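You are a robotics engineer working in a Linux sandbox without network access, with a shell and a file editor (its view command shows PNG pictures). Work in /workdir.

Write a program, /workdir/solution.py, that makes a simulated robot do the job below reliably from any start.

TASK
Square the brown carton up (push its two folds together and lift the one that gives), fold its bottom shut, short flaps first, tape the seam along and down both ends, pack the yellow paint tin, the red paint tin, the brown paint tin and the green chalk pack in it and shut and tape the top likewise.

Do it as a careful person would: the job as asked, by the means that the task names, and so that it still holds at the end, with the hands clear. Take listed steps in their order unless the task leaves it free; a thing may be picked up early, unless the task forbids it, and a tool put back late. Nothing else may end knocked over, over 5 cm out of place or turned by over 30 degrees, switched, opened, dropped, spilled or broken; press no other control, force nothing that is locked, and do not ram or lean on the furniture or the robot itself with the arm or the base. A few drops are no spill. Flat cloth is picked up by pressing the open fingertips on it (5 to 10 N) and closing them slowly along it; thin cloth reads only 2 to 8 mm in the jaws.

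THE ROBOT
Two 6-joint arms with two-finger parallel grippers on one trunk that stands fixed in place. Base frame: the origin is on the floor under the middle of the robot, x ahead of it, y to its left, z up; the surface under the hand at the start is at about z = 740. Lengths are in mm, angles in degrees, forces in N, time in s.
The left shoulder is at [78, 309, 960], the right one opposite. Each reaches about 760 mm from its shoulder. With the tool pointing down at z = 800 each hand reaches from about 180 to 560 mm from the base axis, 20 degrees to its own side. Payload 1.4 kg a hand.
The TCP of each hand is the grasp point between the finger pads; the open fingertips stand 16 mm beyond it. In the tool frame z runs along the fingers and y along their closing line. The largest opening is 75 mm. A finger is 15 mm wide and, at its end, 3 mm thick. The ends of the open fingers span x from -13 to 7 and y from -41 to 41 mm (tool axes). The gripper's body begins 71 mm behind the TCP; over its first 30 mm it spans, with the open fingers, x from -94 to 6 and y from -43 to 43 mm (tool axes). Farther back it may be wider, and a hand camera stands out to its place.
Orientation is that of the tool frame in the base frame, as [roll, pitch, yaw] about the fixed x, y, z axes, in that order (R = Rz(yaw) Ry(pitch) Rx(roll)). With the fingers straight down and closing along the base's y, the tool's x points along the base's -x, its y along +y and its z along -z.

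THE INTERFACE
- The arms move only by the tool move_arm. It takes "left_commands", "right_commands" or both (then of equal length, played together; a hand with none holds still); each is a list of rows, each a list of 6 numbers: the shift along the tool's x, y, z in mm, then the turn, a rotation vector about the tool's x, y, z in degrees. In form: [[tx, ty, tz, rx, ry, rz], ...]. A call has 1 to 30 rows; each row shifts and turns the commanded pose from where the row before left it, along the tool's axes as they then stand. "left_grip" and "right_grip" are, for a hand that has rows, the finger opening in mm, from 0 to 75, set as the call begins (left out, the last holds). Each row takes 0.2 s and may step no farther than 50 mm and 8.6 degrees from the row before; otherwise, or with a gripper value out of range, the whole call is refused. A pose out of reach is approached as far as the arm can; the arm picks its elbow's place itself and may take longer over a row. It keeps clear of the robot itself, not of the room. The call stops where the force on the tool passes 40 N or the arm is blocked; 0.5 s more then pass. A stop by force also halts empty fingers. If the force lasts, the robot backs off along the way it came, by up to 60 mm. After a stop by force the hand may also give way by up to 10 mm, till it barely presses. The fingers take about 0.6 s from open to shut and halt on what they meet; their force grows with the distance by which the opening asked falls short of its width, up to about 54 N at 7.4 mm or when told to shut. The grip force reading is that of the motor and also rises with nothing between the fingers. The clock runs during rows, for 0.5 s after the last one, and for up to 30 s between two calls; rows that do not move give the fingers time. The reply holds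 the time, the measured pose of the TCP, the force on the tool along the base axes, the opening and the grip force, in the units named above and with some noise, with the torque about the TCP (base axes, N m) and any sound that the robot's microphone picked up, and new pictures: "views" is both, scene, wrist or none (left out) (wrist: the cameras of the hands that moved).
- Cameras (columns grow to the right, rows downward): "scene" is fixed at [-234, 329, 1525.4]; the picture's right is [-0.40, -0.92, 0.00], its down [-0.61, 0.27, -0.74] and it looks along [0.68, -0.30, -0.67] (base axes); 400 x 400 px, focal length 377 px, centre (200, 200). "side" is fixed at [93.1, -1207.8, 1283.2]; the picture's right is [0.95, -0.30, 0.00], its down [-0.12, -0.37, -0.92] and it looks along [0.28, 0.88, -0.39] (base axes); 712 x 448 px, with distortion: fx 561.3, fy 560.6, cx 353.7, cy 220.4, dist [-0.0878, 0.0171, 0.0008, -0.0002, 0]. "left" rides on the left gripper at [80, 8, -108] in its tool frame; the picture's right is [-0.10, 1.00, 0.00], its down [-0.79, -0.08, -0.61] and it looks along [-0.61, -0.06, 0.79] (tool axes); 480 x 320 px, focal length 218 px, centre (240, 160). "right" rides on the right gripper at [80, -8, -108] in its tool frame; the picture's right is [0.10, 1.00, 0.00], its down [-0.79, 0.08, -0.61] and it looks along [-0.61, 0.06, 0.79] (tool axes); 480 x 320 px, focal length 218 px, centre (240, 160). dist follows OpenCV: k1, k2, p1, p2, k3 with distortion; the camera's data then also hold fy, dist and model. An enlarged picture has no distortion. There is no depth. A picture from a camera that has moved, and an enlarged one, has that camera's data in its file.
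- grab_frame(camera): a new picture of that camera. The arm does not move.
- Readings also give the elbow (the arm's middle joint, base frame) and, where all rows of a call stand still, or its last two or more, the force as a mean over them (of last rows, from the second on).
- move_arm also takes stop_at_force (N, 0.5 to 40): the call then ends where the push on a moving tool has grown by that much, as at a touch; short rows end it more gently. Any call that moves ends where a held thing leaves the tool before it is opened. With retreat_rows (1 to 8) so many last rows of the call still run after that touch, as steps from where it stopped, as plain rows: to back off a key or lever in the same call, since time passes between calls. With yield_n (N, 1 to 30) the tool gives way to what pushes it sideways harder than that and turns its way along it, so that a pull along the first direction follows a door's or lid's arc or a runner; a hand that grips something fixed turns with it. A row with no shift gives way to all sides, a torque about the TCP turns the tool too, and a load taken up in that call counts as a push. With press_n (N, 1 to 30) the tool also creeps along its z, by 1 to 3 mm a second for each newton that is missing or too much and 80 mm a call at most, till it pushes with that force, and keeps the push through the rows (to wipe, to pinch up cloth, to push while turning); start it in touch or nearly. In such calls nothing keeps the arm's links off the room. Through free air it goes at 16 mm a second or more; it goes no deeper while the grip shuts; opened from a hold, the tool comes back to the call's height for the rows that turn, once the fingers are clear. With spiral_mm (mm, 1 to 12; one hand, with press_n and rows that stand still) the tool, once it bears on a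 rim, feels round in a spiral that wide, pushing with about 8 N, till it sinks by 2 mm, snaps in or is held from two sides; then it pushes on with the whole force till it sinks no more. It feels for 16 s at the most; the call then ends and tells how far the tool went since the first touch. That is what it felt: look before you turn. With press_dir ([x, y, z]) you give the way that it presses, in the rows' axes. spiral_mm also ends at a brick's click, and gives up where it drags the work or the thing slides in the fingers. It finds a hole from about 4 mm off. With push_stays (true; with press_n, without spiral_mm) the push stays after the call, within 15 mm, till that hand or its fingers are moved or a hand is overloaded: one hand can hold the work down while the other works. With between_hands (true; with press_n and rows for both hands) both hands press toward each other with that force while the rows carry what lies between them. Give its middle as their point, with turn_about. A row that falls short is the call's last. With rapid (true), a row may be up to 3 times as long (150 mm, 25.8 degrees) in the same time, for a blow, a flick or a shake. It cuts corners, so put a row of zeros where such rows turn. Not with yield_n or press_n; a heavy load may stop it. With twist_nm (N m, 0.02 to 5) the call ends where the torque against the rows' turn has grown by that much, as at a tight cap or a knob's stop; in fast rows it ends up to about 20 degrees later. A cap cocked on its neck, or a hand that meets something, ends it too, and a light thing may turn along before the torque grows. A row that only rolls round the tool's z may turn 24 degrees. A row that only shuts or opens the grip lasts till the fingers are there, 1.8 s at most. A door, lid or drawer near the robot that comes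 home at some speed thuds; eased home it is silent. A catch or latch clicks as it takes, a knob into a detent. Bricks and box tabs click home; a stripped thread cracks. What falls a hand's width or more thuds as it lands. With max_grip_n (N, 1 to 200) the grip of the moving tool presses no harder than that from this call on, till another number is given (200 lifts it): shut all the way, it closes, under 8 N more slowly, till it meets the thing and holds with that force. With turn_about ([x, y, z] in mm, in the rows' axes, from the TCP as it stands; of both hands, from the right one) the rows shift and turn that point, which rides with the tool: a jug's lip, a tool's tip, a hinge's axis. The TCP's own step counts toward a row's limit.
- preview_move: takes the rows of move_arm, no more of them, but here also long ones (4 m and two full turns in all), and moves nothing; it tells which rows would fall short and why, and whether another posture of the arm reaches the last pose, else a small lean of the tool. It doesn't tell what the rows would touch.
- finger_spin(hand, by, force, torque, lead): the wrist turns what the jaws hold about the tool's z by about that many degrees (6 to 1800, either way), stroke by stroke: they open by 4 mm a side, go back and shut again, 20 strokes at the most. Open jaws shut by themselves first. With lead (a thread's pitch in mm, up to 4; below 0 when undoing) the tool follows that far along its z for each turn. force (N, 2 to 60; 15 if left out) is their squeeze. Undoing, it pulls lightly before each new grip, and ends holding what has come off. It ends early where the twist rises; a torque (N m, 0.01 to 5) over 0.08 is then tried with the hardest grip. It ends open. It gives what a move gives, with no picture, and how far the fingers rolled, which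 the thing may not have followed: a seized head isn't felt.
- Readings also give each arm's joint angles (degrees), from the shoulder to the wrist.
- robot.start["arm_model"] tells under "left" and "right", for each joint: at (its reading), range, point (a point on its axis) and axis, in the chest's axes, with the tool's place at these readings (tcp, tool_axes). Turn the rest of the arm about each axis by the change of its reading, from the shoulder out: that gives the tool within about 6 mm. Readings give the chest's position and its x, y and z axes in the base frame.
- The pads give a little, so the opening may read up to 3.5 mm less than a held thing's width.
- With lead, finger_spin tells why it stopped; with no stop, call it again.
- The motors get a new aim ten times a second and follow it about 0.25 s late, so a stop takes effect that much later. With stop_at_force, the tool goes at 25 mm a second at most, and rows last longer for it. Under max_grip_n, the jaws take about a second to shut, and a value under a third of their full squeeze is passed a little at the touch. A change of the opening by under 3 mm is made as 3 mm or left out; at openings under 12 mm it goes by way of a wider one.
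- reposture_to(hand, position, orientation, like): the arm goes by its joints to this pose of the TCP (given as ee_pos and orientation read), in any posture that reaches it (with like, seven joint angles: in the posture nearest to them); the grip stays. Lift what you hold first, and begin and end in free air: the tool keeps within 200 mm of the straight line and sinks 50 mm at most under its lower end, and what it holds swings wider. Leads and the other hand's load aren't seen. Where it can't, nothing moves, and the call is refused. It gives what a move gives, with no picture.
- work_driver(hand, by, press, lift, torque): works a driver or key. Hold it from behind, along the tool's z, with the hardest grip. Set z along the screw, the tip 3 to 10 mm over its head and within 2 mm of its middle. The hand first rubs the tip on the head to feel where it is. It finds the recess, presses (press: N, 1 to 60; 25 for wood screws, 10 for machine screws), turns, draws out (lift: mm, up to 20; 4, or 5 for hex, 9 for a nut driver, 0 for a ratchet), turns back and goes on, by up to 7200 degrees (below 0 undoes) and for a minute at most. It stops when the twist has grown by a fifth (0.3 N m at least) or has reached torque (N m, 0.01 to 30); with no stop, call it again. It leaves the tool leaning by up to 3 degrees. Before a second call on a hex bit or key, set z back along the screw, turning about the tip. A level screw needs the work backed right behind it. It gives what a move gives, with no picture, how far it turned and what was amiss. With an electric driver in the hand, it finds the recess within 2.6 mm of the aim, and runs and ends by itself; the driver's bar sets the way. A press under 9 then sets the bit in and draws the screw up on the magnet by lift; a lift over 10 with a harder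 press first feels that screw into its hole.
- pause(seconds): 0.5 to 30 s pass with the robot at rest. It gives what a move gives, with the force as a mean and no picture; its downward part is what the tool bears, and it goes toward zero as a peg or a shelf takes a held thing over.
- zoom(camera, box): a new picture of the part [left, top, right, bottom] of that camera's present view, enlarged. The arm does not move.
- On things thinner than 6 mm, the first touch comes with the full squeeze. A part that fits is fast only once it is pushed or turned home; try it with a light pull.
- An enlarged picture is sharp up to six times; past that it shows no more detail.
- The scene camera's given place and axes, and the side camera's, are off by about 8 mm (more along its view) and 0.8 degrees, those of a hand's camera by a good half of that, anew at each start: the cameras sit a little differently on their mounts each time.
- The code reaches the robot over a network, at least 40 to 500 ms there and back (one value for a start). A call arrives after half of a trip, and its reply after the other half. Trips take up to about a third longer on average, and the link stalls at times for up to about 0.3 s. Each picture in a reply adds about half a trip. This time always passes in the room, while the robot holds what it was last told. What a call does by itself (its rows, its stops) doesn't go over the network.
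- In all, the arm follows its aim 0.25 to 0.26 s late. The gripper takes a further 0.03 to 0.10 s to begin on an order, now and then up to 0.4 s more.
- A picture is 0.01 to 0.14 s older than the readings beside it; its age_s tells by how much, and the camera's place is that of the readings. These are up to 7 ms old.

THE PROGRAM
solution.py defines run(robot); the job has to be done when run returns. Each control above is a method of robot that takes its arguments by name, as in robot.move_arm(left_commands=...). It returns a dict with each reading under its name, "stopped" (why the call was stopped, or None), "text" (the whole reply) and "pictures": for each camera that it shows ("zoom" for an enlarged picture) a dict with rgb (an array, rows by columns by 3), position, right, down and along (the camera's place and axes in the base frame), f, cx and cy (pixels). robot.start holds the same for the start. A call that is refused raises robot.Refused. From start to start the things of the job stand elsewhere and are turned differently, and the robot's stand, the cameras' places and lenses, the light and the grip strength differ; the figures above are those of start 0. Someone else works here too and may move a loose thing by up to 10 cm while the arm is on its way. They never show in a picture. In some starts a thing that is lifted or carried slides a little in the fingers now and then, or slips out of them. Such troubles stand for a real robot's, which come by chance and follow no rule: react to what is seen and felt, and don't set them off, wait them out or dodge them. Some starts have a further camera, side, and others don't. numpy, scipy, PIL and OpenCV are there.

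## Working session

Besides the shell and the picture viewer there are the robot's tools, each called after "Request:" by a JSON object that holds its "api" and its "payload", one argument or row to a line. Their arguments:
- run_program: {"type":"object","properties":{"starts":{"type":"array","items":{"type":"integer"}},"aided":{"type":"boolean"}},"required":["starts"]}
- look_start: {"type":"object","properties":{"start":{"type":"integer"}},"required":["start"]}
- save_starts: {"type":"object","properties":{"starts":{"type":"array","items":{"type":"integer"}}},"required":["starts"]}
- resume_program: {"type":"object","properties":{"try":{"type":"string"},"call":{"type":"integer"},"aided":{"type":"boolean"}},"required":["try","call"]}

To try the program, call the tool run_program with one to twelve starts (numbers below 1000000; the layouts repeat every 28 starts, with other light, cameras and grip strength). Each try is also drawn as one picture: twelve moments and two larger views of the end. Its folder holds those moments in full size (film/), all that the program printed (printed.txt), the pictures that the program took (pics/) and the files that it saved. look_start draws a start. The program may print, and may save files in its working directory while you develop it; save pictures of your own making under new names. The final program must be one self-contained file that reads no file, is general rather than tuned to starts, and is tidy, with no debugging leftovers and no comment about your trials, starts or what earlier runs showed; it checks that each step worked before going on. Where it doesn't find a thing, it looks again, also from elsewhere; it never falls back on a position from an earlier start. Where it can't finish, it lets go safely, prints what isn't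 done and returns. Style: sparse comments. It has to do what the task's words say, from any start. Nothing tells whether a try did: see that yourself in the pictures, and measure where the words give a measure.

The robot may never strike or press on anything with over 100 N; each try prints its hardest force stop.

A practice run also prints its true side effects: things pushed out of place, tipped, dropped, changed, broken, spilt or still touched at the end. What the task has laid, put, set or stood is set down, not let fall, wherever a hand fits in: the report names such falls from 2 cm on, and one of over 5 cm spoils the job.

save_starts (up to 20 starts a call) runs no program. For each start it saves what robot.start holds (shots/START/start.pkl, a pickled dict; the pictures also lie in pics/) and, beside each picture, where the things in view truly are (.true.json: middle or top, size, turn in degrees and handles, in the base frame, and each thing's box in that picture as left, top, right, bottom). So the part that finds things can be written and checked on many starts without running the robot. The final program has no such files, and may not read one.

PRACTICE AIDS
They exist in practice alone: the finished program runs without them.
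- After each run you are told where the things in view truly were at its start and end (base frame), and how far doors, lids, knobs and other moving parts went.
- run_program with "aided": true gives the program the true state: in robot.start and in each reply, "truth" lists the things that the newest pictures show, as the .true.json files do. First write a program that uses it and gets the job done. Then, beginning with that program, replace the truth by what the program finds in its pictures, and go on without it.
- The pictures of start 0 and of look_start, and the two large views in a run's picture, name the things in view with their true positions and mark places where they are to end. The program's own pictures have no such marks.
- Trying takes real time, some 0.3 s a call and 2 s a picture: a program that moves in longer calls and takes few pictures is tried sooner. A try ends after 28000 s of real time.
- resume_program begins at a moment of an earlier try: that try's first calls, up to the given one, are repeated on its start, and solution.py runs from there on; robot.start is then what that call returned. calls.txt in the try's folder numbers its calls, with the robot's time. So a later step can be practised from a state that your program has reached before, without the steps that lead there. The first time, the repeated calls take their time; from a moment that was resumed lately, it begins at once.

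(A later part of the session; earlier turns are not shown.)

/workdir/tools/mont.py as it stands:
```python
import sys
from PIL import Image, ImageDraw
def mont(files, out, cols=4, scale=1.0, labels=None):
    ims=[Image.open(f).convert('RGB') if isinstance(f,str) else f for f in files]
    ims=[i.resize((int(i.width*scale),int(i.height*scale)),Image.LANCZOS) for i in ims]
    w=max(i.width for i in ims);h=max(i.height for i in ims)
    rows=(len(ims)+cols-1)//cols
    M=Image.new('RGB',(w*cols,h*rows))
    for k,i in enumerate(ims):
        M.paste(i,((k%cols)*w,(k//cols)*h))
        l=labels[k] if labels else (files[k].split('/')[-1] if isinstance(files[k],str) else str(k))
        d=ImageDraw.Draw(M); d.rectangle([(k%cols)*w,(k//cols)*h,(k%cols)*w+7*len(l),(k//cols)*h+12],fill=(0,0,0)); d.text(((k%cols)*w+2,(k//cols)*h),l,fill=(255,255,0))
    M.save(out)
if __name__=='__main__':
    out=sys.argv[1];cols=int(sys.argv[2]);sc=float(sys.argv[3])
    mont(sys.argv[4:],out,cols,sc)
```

View /workdir/scratch/a.png

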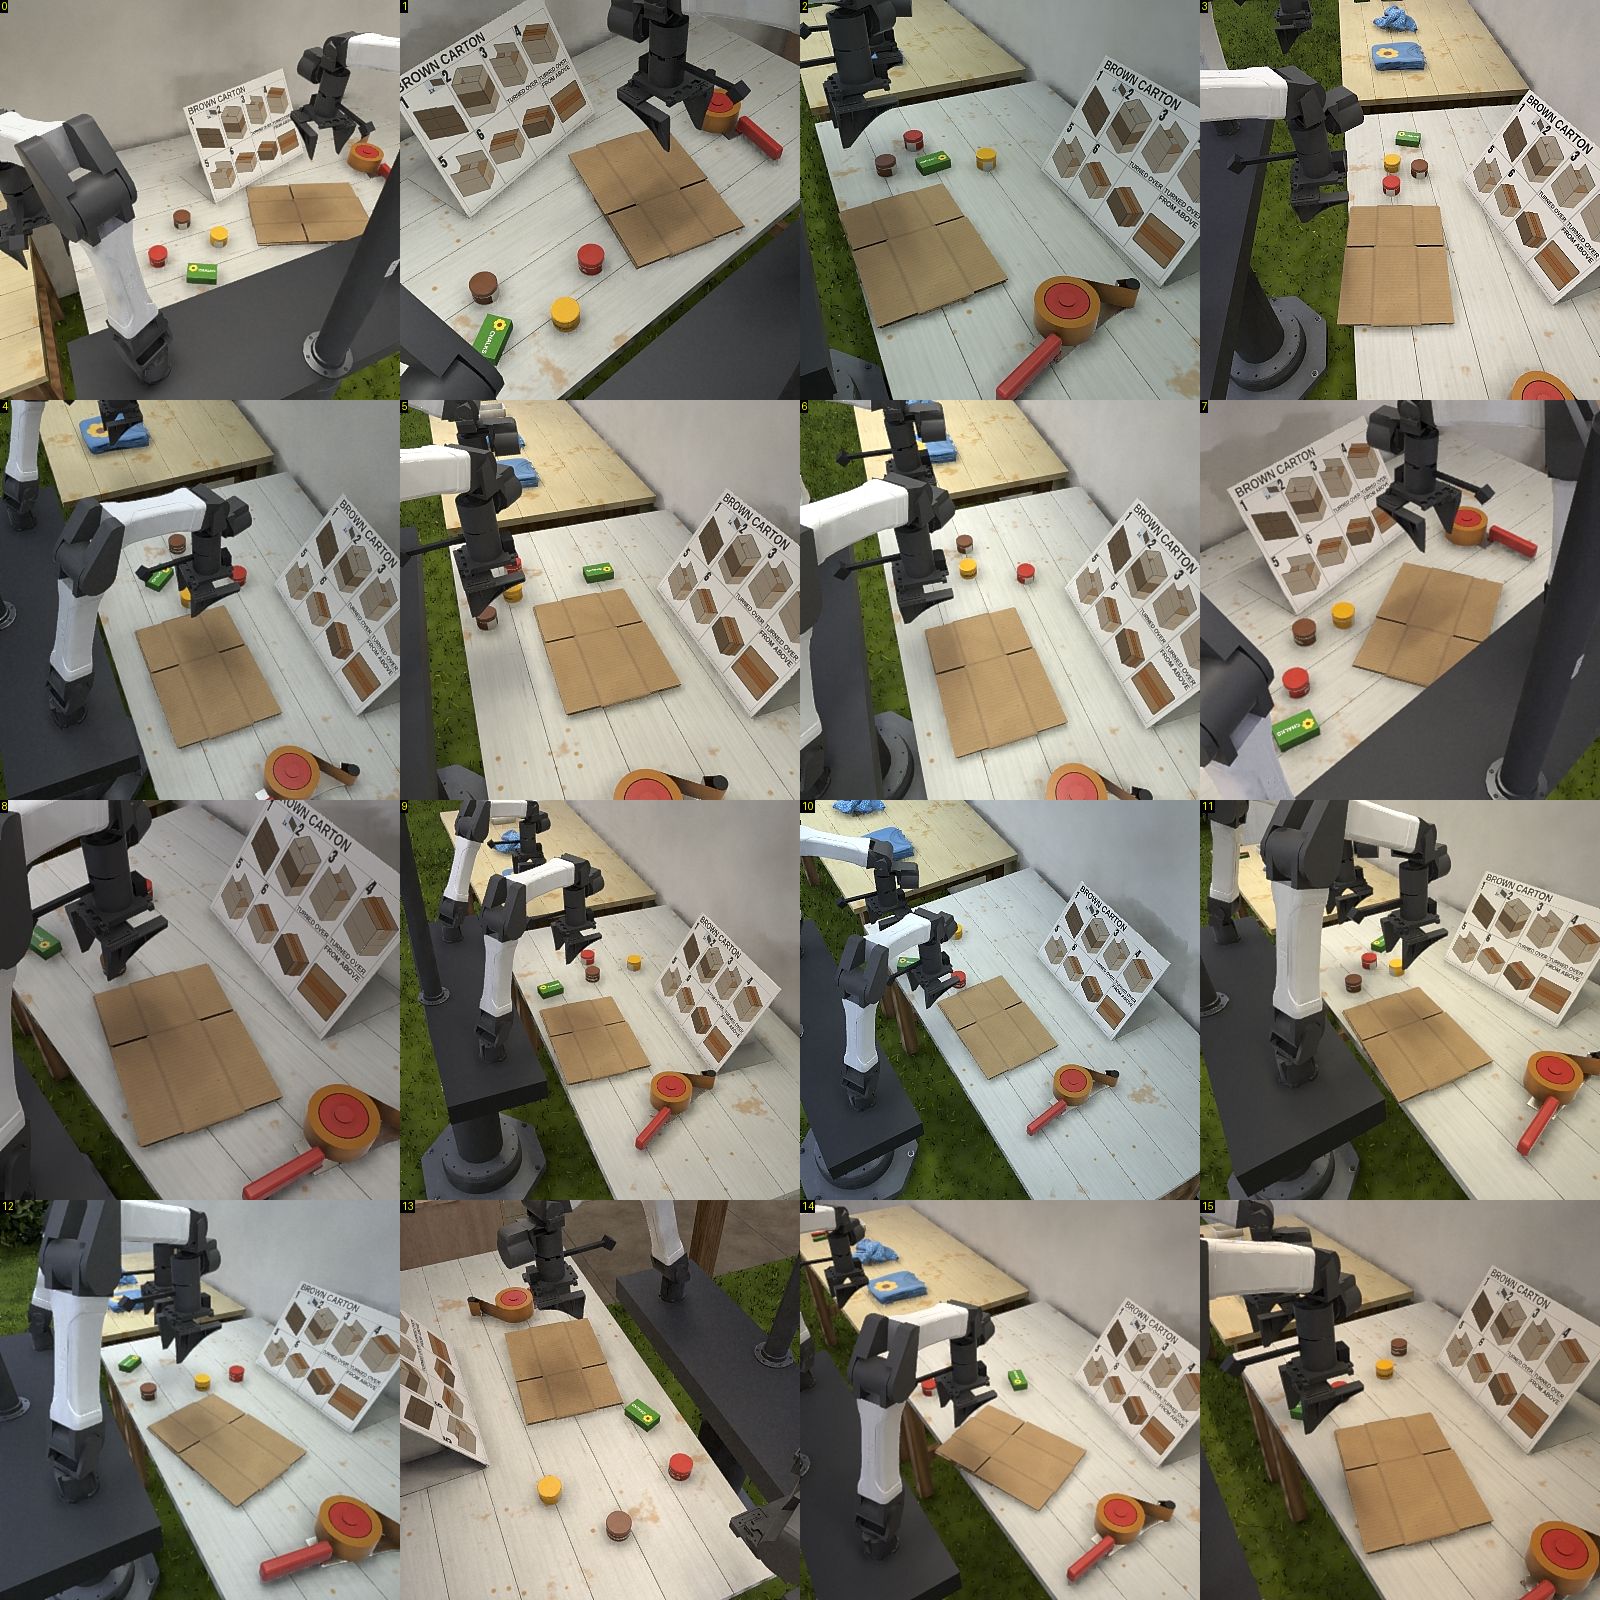

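```bash
cd /workdir; python3 -c "
import sys; sys.path.insert(0,'tools')
from mont import mont
mont([f'shots/{i}/pics/000_side.png' for i in range(12)],'scratch/b.png',3,0.9,[str(i) for i in range(12)])
mont([f'shots/{i}/pics/000_scene.png' for i in range(16,32)],'scratch/c.png',4,1,[str(i) for i in range(16,32)])
"; python3 -c "import numpy, scipy, cv2, PIL; print(numpy.__version__, scipy.__version__, cv2.__version__, PIL.__version__)"; python3 -c "import mujoco" ; python3 -c "import matplotlib"; which gcc g++
```

```text
2.3.5 1.16.1 4.12.0 12.3.0Traceback (most recent call last):
  File "<string>", line 1, in <module>
    import matplotlib
ModuleNotFoundError: No module named 'matplotlib'
which: no gcc in (/usr/local/sbin:/usr/local/bin:/usr/sbin:/usr/bin:/sbin:/bin)
which: no g++ in (/usr/local/sbin:/usr/local/bin:/usr/sbin:/usr/bin:/sbin:/bin)
```

View /workdir/scratch/b.png

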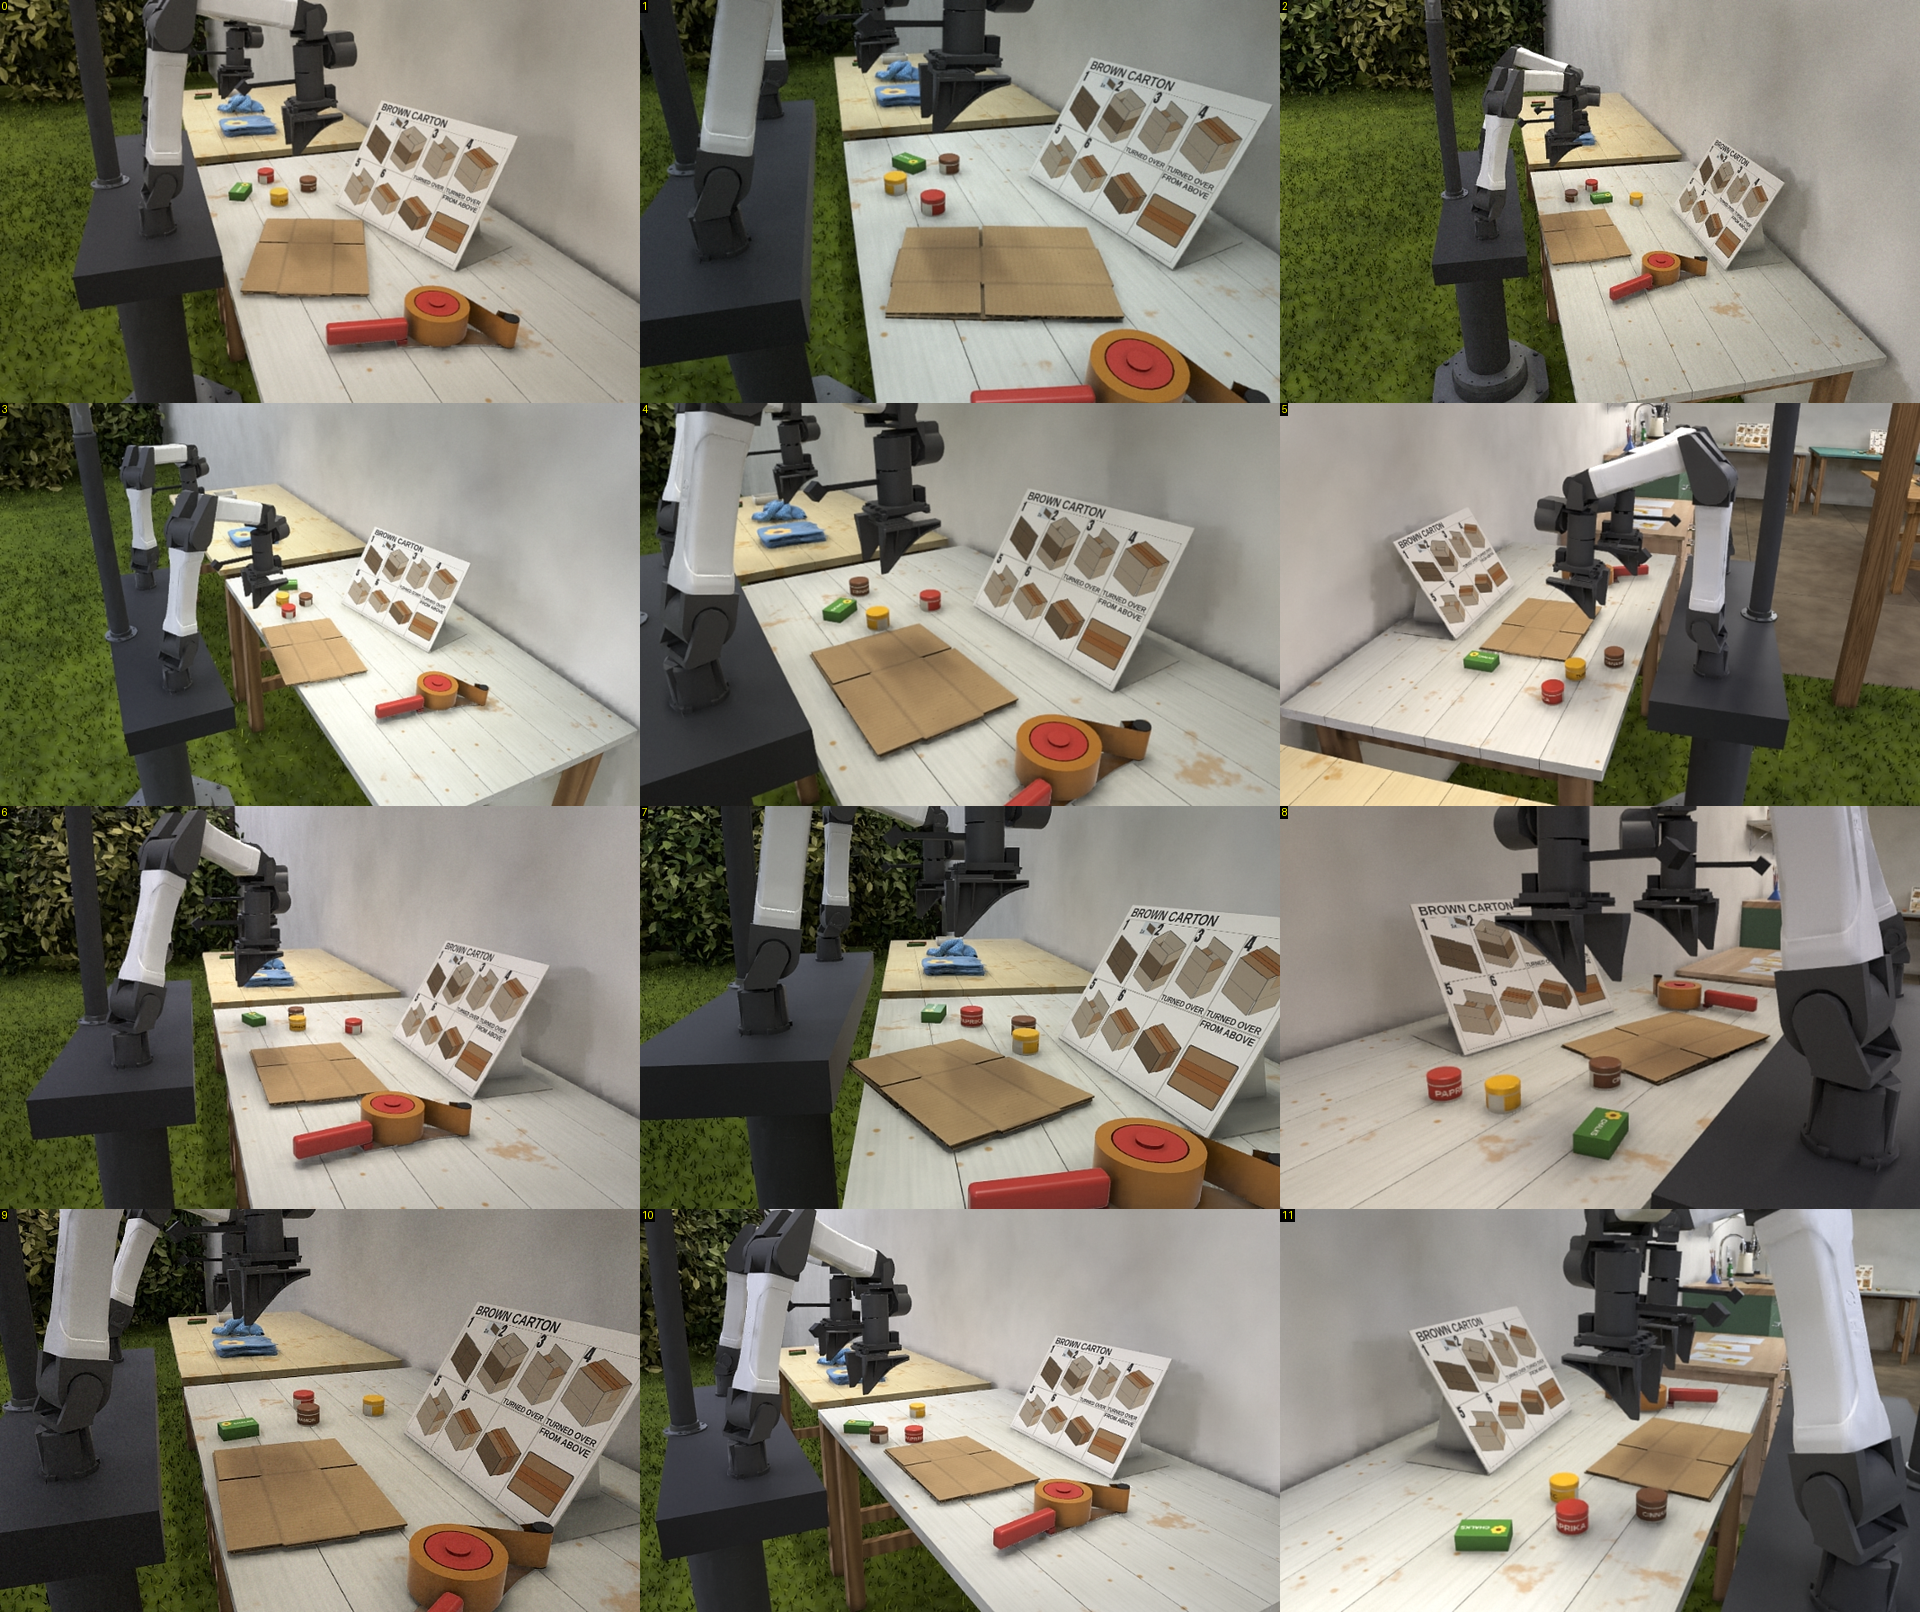

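View /workdir/scratch/c.png

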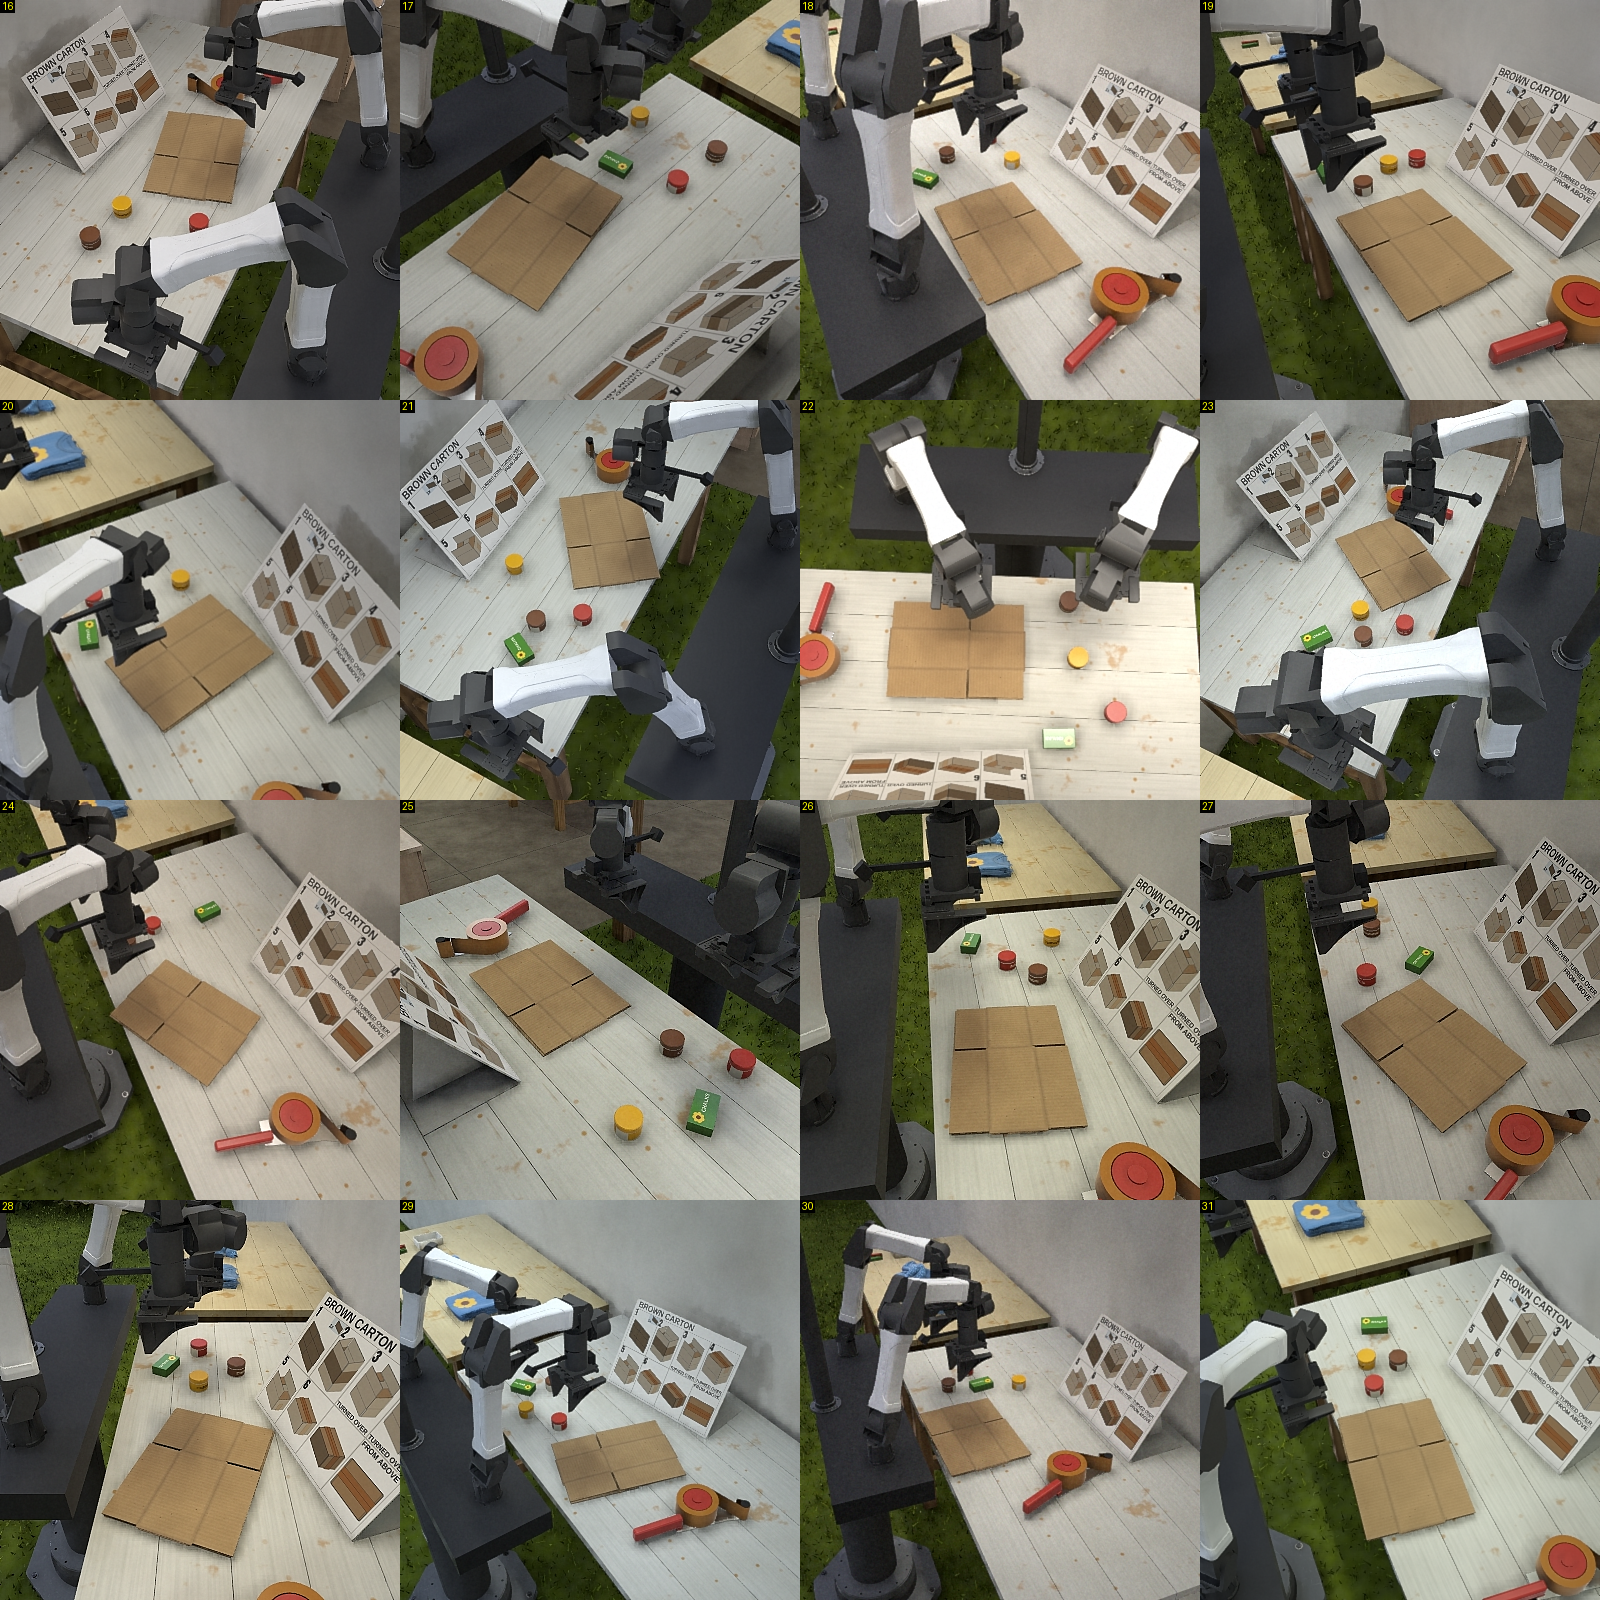

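```bash
cd /workdir; cat > solution.py <<'E'
import numpy as np
def run(robot):
    print([m for m in dir(robot) if not m.startswith('_')])
    for t in robot.start.get('truth',[]): print(t)
    r=robot.zoom(camera='side',box=[450,50,700,300])
    r=robot.zoom(camera='side',box=[450,60,590,200])
    r=robot.zoom(camera='scene',box=[290,70,400,180])
    r=robot.zoom(camera='side',box=[360,340,712,448])
    print(r['text'])
    print({k:(v if k!='rgb' else v.shape) for k,v in r['pictures']['zoom'].items()})
E
```

```text
(no output)
```

Request:
{"api": "run_program", "payload": {
  "starts": [1],
  "aided": true
}}

```text
start 1: the program ran to its end; ended at 1 s after 4 calls; force stops 0; side effects: none; picture: runs/003_start1/film.png
truly, at the start (base frame, mm): brown carton middle [385.0, -263.0, 742.0], turned -16.0 degrees; yellow paint tin middle [330.0, 47.0, 759.0], turned -167.0 degrees; brown carton inside top [373.0, -306.0, 813.0], turned -16.0 degrees; red paint tin middle [389.0, -61.0, 759.0], turned 134.0 degrees; brown paint tin middle [468.0, 123.0, 759.0], turned 118.0 degrees; green chalk pack middle [378.0, 167.0, 753.0], turned 123.0 degrees; brown carton left wall middle [356.0, -255.0, 748.0], turned to 2.0 degrees (shut 90.0, open 0.0); brown carton left top flap middle [380.0, -175.0, 748.0], turned to 0.0 degrees (shut 90.0, open 0.0); brown carton front top flap middle [410.0, -180.0, 742.0], turned to 0.0 degrees (shut 90.0, open 0.0); brown carton left bottom flap middle [333.0, -334.0, 748.0], turned to 0.0 degrees (shut 90.0, open 0.0); brown carton front bottom flap middle [361.0, -346.0, 742.0], turned to 0.0 degrees (shut 90.0, open 0.0); brown carton back wall middle [519.0, -303.0, 751.0], turned to 178.0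 degrees (shut 90.0, open 0.0); brown carton back top flap middle [544.0, -220.0, 751.0], turned to 0.0 degrees (shut 90.0, open 0.0); brown carton back bottom flap middle [495.0, -385.0, 751.0], turned to 0.0 degrees (shut 90.0, open 0.0); brown carton right bottom flap middle [525.0, -390.0, 744.0], turned to -0.0 degrees (shut 90.0, open 0.0); red tape gun middle [479.0, -561.0, 769.0], turned -12.0 degrees
truly, at the end (base frame, mm): brown carton middle [385.0, -263.0, 742.0], turned -16.0 degrees; yellow paint tin middle [330.0, 47.0, 759.0], turned -167.0 degrees; brown carton inside top [373.0, -306.0, 813.0], turned -16.0 degrees; red paint tin middle [389.0, -61.0, 759.0], turned 134.0 degrees; brown paint tin middle [468.0, 123.0, 759.0], turned 118.0 degrees; green chalk pack middle [378.0, 167.0, 753.0], turned 123.0 degrees; brown carton left wall middle [356.0, -255.0, 748.0], turned to 2.0 degrees (shut 90.0, open 0.0); brown carton left top flap middle [380.0, -175.0, 748.0], turned to 0.0 degrees (shut 90.0, open 0.0); brown carton front top flap middle [410.0, -180.0, 742.0], turned to 0.0 degrees (shut 90.0, open 0.0); brown carton left bottom flap middle [333.0, -334.0, 748.0], turned to 0.0 degrees (shut 90.0, open 0.0); brown carton front bottom flap middle [361.0, -346.0, 742.0], turned to 0.0 degrees (shut 90.0, open 0.0); brown carton back wall middle [519.0, -303.0, 751.0], turned to 178.0 degrees (shut 90.0, open 0.0); brown carton back top flap middle [544.0, -220.0, 751.0], turned to 0.0 degrees (shut 90.0, open 0.0); brown carton back bottom flap middle [495.0, -385.0, 751.0], turned to 0.0 degrees (shut 90.0, open 0.0); brown carton right bottom flap middle [525.0, -390.0, 744.0], turned to -0.0 degrees (shut 90.0, open 0.0); red tape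 gun middle [479.0, -561.0, 769.0], turned -12.0 degrees
truly, parts that move: brown carton left wall turns from 90 (shut) to 0 (open) degrees: 2 at the start, 2 to 2 on the way, 2 at the end; brown carton left top flap turns from 90 (shut) to 0 (open) degrees: 0 at the start, 0 to 0 on the way, 0 at the end; brown carton front top flap turns from 90 (shut) to 0 (open) degrees: 0 at the start, 0 to 0 on the way, 0 at the end; brown carton left bottom flap turns from 90 (shut) to 0 (open) degrees: 0 at the start, 0 to 0 on the way, 0 at the end; brown carton front bottom flap turns from 90 (shut) to 0 (open) degrees: 0 at the start, 0 to 0 on the way, 0 at the end; brown carton back wall turns from 90 (shut) to 0 (open) degrees: 178 at the start, 178 to 178 on the way, 178 at the end; brown carton back top flap turns from 90 (shut) to 0 (open) degrees: 0 at the start, 0 to 0 on the way, 0 at the end; brown carton back bottom flap turns from 90 (shut) to 0 (open) degrees: 0 at the start, 0 to 0 on the way, 0 at the end
 'foot_top_z': [740.0, 766.0]}
{'name': 'brown carton left wall', 'centre': [356.0, -255.0, 748.0], 'moves': 'turns', 'axis': [-0.28, -0.96, 0.0], 'pivot': [423.0, -274.0, 749.0], 'now': 2.0, 'shut_open': [90.0, 0.0]}
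{'name': 'brown carton left top flap', 'centre': [380.0, -175.0, 748.0], 'handles': [[387.0, -149.0, 748.0]], 'moves': 'turns', 'axis': [-0.96, 0.28, -0.03], 'pivot': [370.0, -210.0, 748.0], 'now': 0.0, 'shut_open': [90.0, 0.0]}
{'name': 'brown carton front top flap', 'centre': [410.0, -180.0, 742.0], 'handles': [[417.0, -154.0, 742.0]], 'moves': 'turns', 'axis': [0.96, -0.28, 0.0], 'pivot': [400.0, -215.0, 742.0], 'now': 0.0, 'shut_open': [90.0, 0.0]}
{'name': 'brown carton left bottom flap', 'centre': [333.0, -334.0, 748.0], 'handles': [[347.0, -366.0, 749.0]], 'moves': 'turns', 'axis': [0.96, -0.28, 0.03], 'pivot': [343.0, -299.0, 748.0], 'now': 0.0, 'shut_open': [90.0, 0.0]}
{'name': 'brown carton front bottom flap', 'centre': [361.0, -346.0, 742.0], 'handles': [[322.0, -363.0, 742.0]], 'moves': 'turns', 'axis': [-0.96, 0.28, 0.0], 'pivot': [371.0, -312.0, 742.0], 'now': 0.0, 'shut_open': [90.0, 0.0]}
{'name': 'brown carton back wall', 'centre': [519.0, -303.0, 751.0], 'moves': 'turns', 'axis': [-0.28, -0.96, 0.0], 'pivot': [615.0, -331.0, 749.0], 'now': 178.0, 'shut_open': [90.0, 0.0]}
{'name': 'brown carton back top flap', 'centre': [544.0, -220.0, 751.0], 'handles': [[552.0, -194.0, 751.0]], 'moves': 'turns', 'axis': [-0.96, 0.28, 0.0], 'pivot': [534.0, -254.0, 751.0], 'now': 0.0, 'shut_open': [90.0, 0.0]}
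{'name': 'brown carton back bottom flap', 'centre': [495.0, -385.0, 751.0], 'handles': [[518.0, -421.0, 751.0]], 'moves': 'turns', 'axis': [0.96, -0.28, 0.0], 'pivot': [505.0, -351.0, 751.0], 'now': 0.0, 'shut_open': [90.0, 0.0]}
{'name': 'brown carton right bottom flap', 'centre': [525.0, -390.0, 744.0], 'handles': [[496.0, -410.0, 743.0]], 'moves': 'turns', 'axis': [-0.96, 0.28, -0.03], 'pivot': [535.0, -356.0, 744.0], 'now': -0.0, 'shut_open': [90.0, 0.0]}
{'name': 'red tape gun', 'centre': [479.0, -561.0, 769.0], 'size': [307.0, 125.0, 58.0], 'yaw': -12.0, 'tilt': 0, 'foot_top_z': [740.0, 798.0], 'handles': [[384.0, -558.0, 769.0]]}
1.91 times; it has an f, cx and cy of its own
{'position': array([ 227.7, -857.7, 1185.3]), 'right': array([ 0.9665, -0.2566,  0.    ]), 'down': array([-0.1154, -0.4346, -0.8932]), 'along': array([ 0.2292,  0.8633, -0.4497]), 'f': 974.8, 'cx': -12.2, 'cy': -14.9, 'age_s': 0.017, 'rgb': (449, 712, 3)}
```

```bash
cd /workdir; ls runs/003_start1 runs/003_start1/*/; cat runs/003_start1/calls.txt; head -c 1500 runs/003_start1/printed.txt; python3 tools/mont.py scratch/a.png 2 1.3 runs/003_start1/pics/*zoom*.png; python3 -c "import mujoco; print(mujoco.__version__)"
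```

```text
runs/003_start1:
calls.txt
film
film.png
pics
printed.txt
solution.py

runs/003_start1/film/:
00_0s.png
01_0s.png
02_0s.png
03_0s.png
04_0s.png
05_0s.png
06_1s.png
07_1s.png
08_1s.png
09_1s.png
10_1s.png
11_1s.png

runs/003_start1/pics/:
000_left.json
000_left.png
000_right.json
000_right.png
000_scene.json
000_scene.png
000_side.json
000_side.png
001_zoom.json
001_zoom.png
002_zoom.json
002_zoom.png
003_zoom.json
003_zoom.png
004_zoom.json
004_zoom.png
1 0.1 s zoom
2 0.3 s zoom
3 0.6 s zoom
4 0.8 s zoom
['Refused', 'start']
{'name': 'brown carton', 'centre': [385.0, -263.0, 742.0], 'size': [200.0, 101.0, 4.0], 'yaw': -16.0, 'tilt': 0, 'foot_top_z': [740.0, 743.0]}
{'name': 'yellow paint tin', 'centre': [330.0, 47.0, 759.0], 'size': [50.0, 50.0, 38.0], 'yaw': -167.0, 'tilt': 0, 'foot_top_z': [740.0, 778.0]}
{'name': 'brown carton inside', 'top': [373.0, -306.0, 813.0], 'size': [188.0, 128.0], 'yaw': -16.0}
{'name': 'red paint tin', 'centre': [389.0, -61.0, 759.0], 'size': [50.0, 50.0, 38.0], 'yaw': 134.0, 'tilt': 0, 'foot_top_z': [740.0, 778.0]}
{'name': 'brown paint tin', 'centre': [468.0, 123.0, 759.0], 'size': [50.0, 50.0, 38.0], 'yaw': 118.0, 'tilt': 0, 'foot_top_z': [740.0, 778.0]}
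{'name': 'green chalk pack', 'centre': [378.0, 167.0, 753.0], 'size': [75.0, 45.0, 26.0], 'yaw': 123.0, 'tilt': 0, 'foot_top_z': [740.0, 766.0]}
{'name': 'brown carton left wall', 'centre': [356.0, -255.0, 748.0], 'moves': 'turns', 'axis': [-0.28, -0.96, 0.0], 'pivot': [423.0, -274.0, 749.0], 'now': 2.0, 'shut_open': [90.0, 0.0]}
{'name': 'brown carton left top flap', 'centre': [380.0, -175.0, 748.0], 'handles': [[387.0, -149.0, 748.0]], 'moves': 'turns', 'axis': [-0.96, 0.28, -0.03], 'pivot': [370.0, -210.0, 748.0], 'now': 0.0, 'shut_open': [90.0, 0.0]}
{'name': 'brown carton front top flap', 'centre': [410.0, -180.0, 742.0], 'handles': [[417.0, -154.0, 742.0]], 'moves': 'turns', 'axis': [0.96, -0.28, 0.0], 'pivot': [400.0, -215.0, 742.0], 'now': 0.0, 'shut_open': [90.0, 0.0]}
{'name': 'brown3.10.0
```

View /workdir/scratch/a.png

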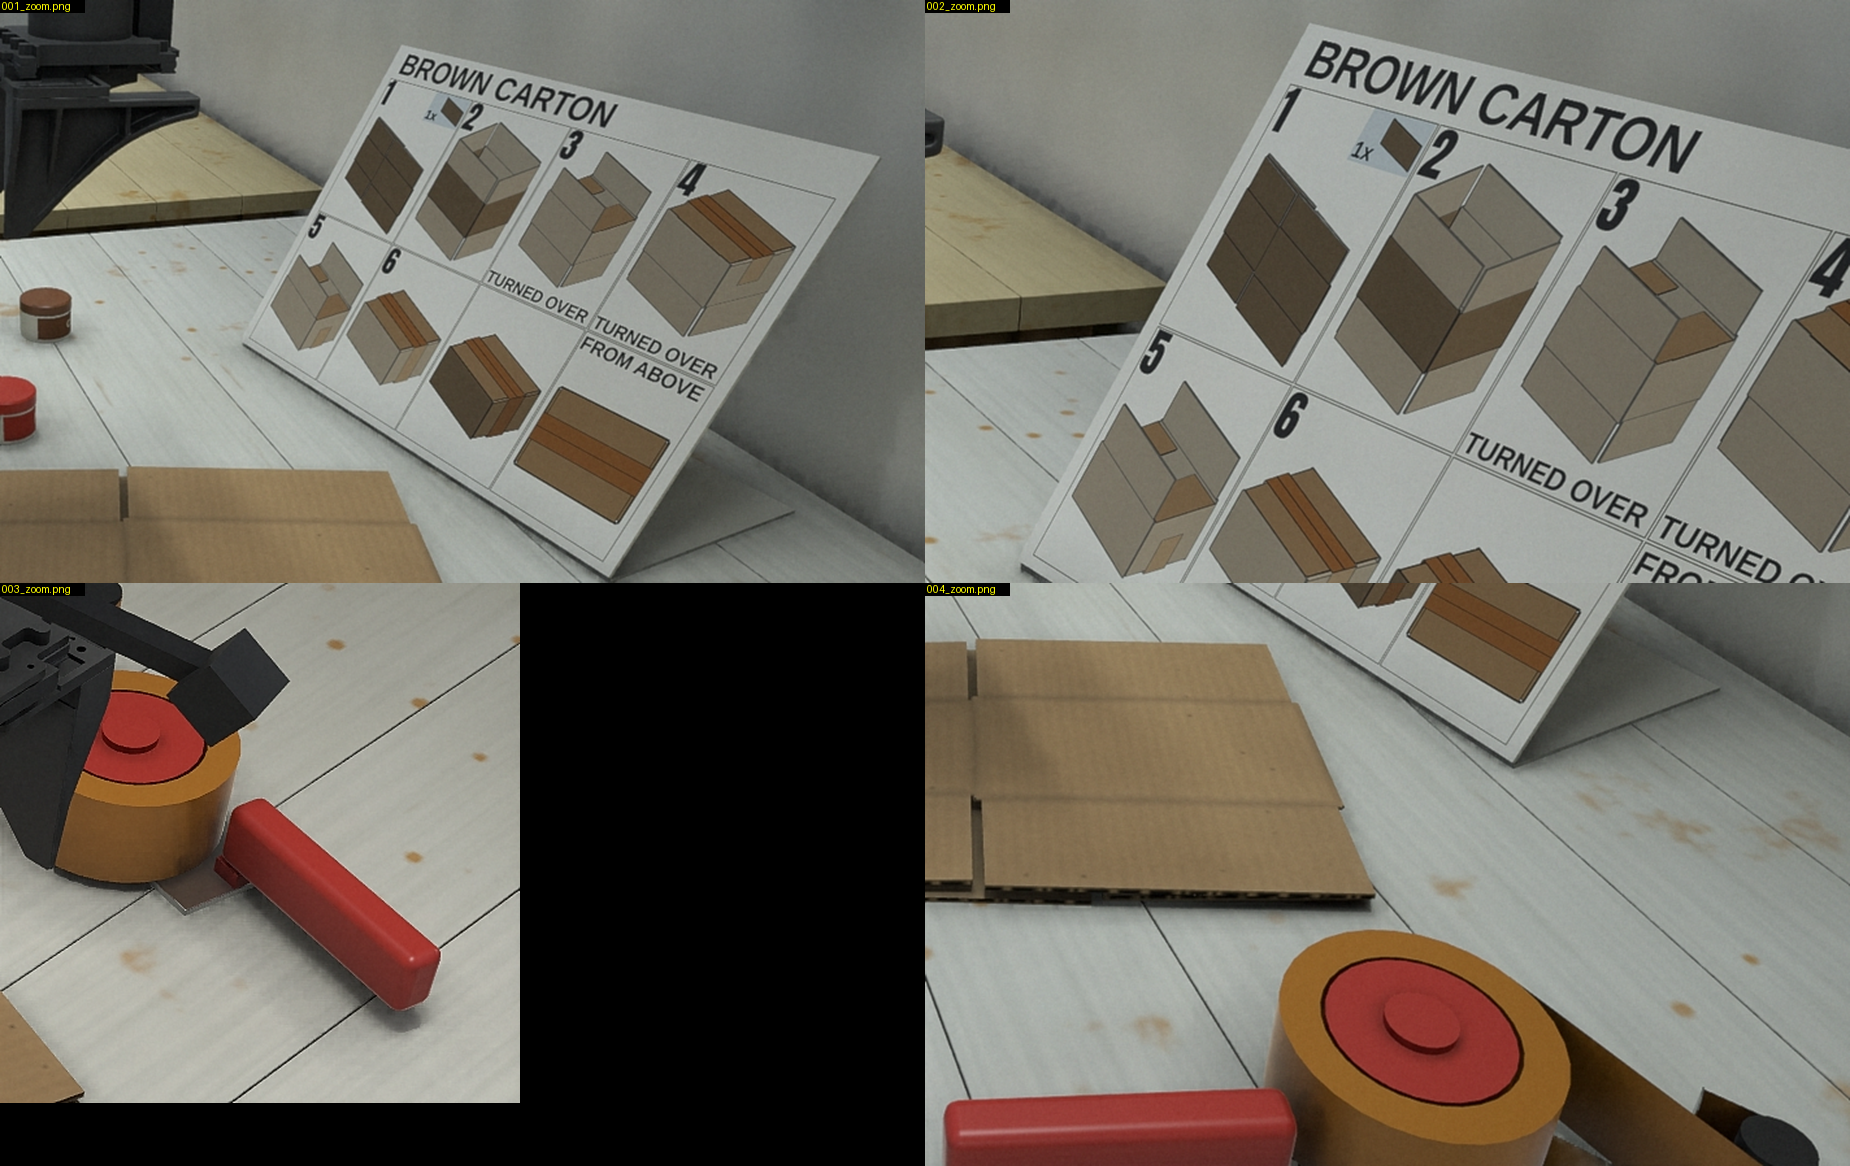

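```bash
cd /workdir; mkdir -p dev; cat > dev/lib0.py <<'E'
import numpy as np, time, pickle, os
from scipy.spatial.transform import Rotation as Rot
np.set_printoptions(precision=1, suppress=True, linewidth=200)
def rpy(a): return Rot.from_euler('xyz', a, degrees=True).as_matrix()
def rv(v): return Rot.from_rotvec(np.asarray(v,float), degrees=True).as_matrix()
def lg(R): return Rot.from_matrix(R).as_rotvec(degrees=True)
def Rz(a): return rv([0,0,a])
def Ry(a): return rv([0,a,0])
def Rx(a): return rv([a,0,0])
DOWN=np.diag([-1.,1,-1])
def V(*a): return np.array(a,float)
class Bot:
    def __init__(s,robot):
        s.r=robot; s.last=robot.start; s.n=0
        s.cmd={h:s.pose(h) for h in ('left','right')}
    def pose(s,h): return np.array(s.last[h+'_ee_pos']), rpy(s.last[h+'_orientation'])
    def rows(s,h,way,step=40,turn=8):
        p,R=s.cmd[h]; out=[]
        for p1,R1 in way:
            p1=np.array(p1,float)
            w=lg(R.T@R1); n=max(1,int(np.ceil(max(np.linalg.norm(p1-p)/step,np.linalg.norm(w)/turn))))
            d=(p1-p)/n
            for i in range(n):
                out.append([*map(float,R.T@d),*map(float,w/n)]); R=R@rv(w/n); p=p+d
        s.cmd[h]=(p,R)
        return out
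    def go(s,left=None,right=None,lg_=None,rg=None,step=40,turn=8,say=True,**kw):
        rows={h:s.rows(h,w,step,turn) for h,w in (('left',left),('right',right)) if w}
        n=max(map(len,rows.values()))
        for h in rows: rows[h]+=[[0]*6]*(n-len(rows[h]))
        for i in range(0,n,30):
            a={h+'_commands':r[i:i+30] for h,r in rows.items()}
            if lg_ is not None: a['left_grip']=lg_
            if rg is not None: a['right_grip']=rg
            k=dict(kw)
            if i+30<n: k.pop('views',None)
            s.last=s.r.move_arm(**a,**k); s.n+=1
            if s.last['stopped']: print('STOP',s.last['stopped']); break
        if say:
            for h in rows: s.show(h)
        return s.last
    def show(s,h):
        p,R=s.pose(h); c,C=s.cmd[h]
        print(s.n,h,'t',s.last['time_s'],'p',p,'err',p-c,'rot',lg(R@C.T),'F',s.last[h+'_contact_force'],'w',s.last[h+'_gripper_width'],'q',s.last[h+'_joint angles'])
    def zoom(s,cam,box):
        s.n+=1; return s.r.zoom(camera=cam,box=[int(b) for b in box])
    def grab(s,cam):
        s.n+=1; return s.r.grab_frame(camera=cam)
def project(pic,P):
    d=np.asarray(P,float)-pic['position']
    z=d@pic['along']
    x,y=d@pic['right']/z,d@pic['down']/z
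    if 'dist' in pic:
        k1,k2,p1,p2,k3=pic['dist']; r2=x*x+y*y; k=1+k1*r2+k2*r2*r2+k3*r2**3
        x,y=x*k+2*p1*x*y+p2*(r2+2*x*x), y*k+p1*(r2+2*y*y)+2*p2*x*y
    return np.stack([pic['cx']+pic['f']*x,pic['cy']+pic.get('fy',pic['f'])*y],-1)
def zoom_at(b,cam,pic,P,half):
    u=project(pic,P); z=(np.asarray(P)-pic['position'])@pic['along']; H,W=pic['rgb'].shape[:2]
    hy=half*pic['f']/z; hx=hy*W/H
    return b.zoom(cam,[max(0,u[0]-hx),max(0,u[1]-hy),min(W,u[0]+hx),min(H,u[1]+hy)])
E
cat > dev/e1.py <<'E'
def run(robot):
    b=Bot(robot)
    for i in range(3):
        b.go(right=[b.cmd['right']])
    print(b.last['text'])
    r=b.go(right=[(V(480,-561,900),Rz(-12)@DOWN)],views='wrist')
    r=b.go(right=[b.cmd['right']])
    R=Rz(-12)@Ry(30)@DOWN
    r=b.go(right=[(V(480,-561,860),R)],views='wrist')
    r=b.go(right=[(V(530,-571,860),R)],views='wrist')
    pic=r['pictures']['right']
    zoom_at(b,'right',pic,V(590,-560,770),60)
    r=b.go(right=[(V(540,-540,830),Rz(-12)@DOWN)],views='wrist')
    r=b.go(right=[(V(540,-540,860),Rz(-12)@DOWN),(V(560,-510,830),Rz(-100)@Ry(-10)@DOWN)],views='wrist')
    r=b.go(right=[(V(540,-540,860),Rz(-12)@DOWN),(V(540,-600,830),Rz(50)@Ry(0)@DOWN)],views='wrist')
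    print(r['truth'])
E
cat dev/lib0.py dev/e1.py > solution.py
```

```text
(no output)
```

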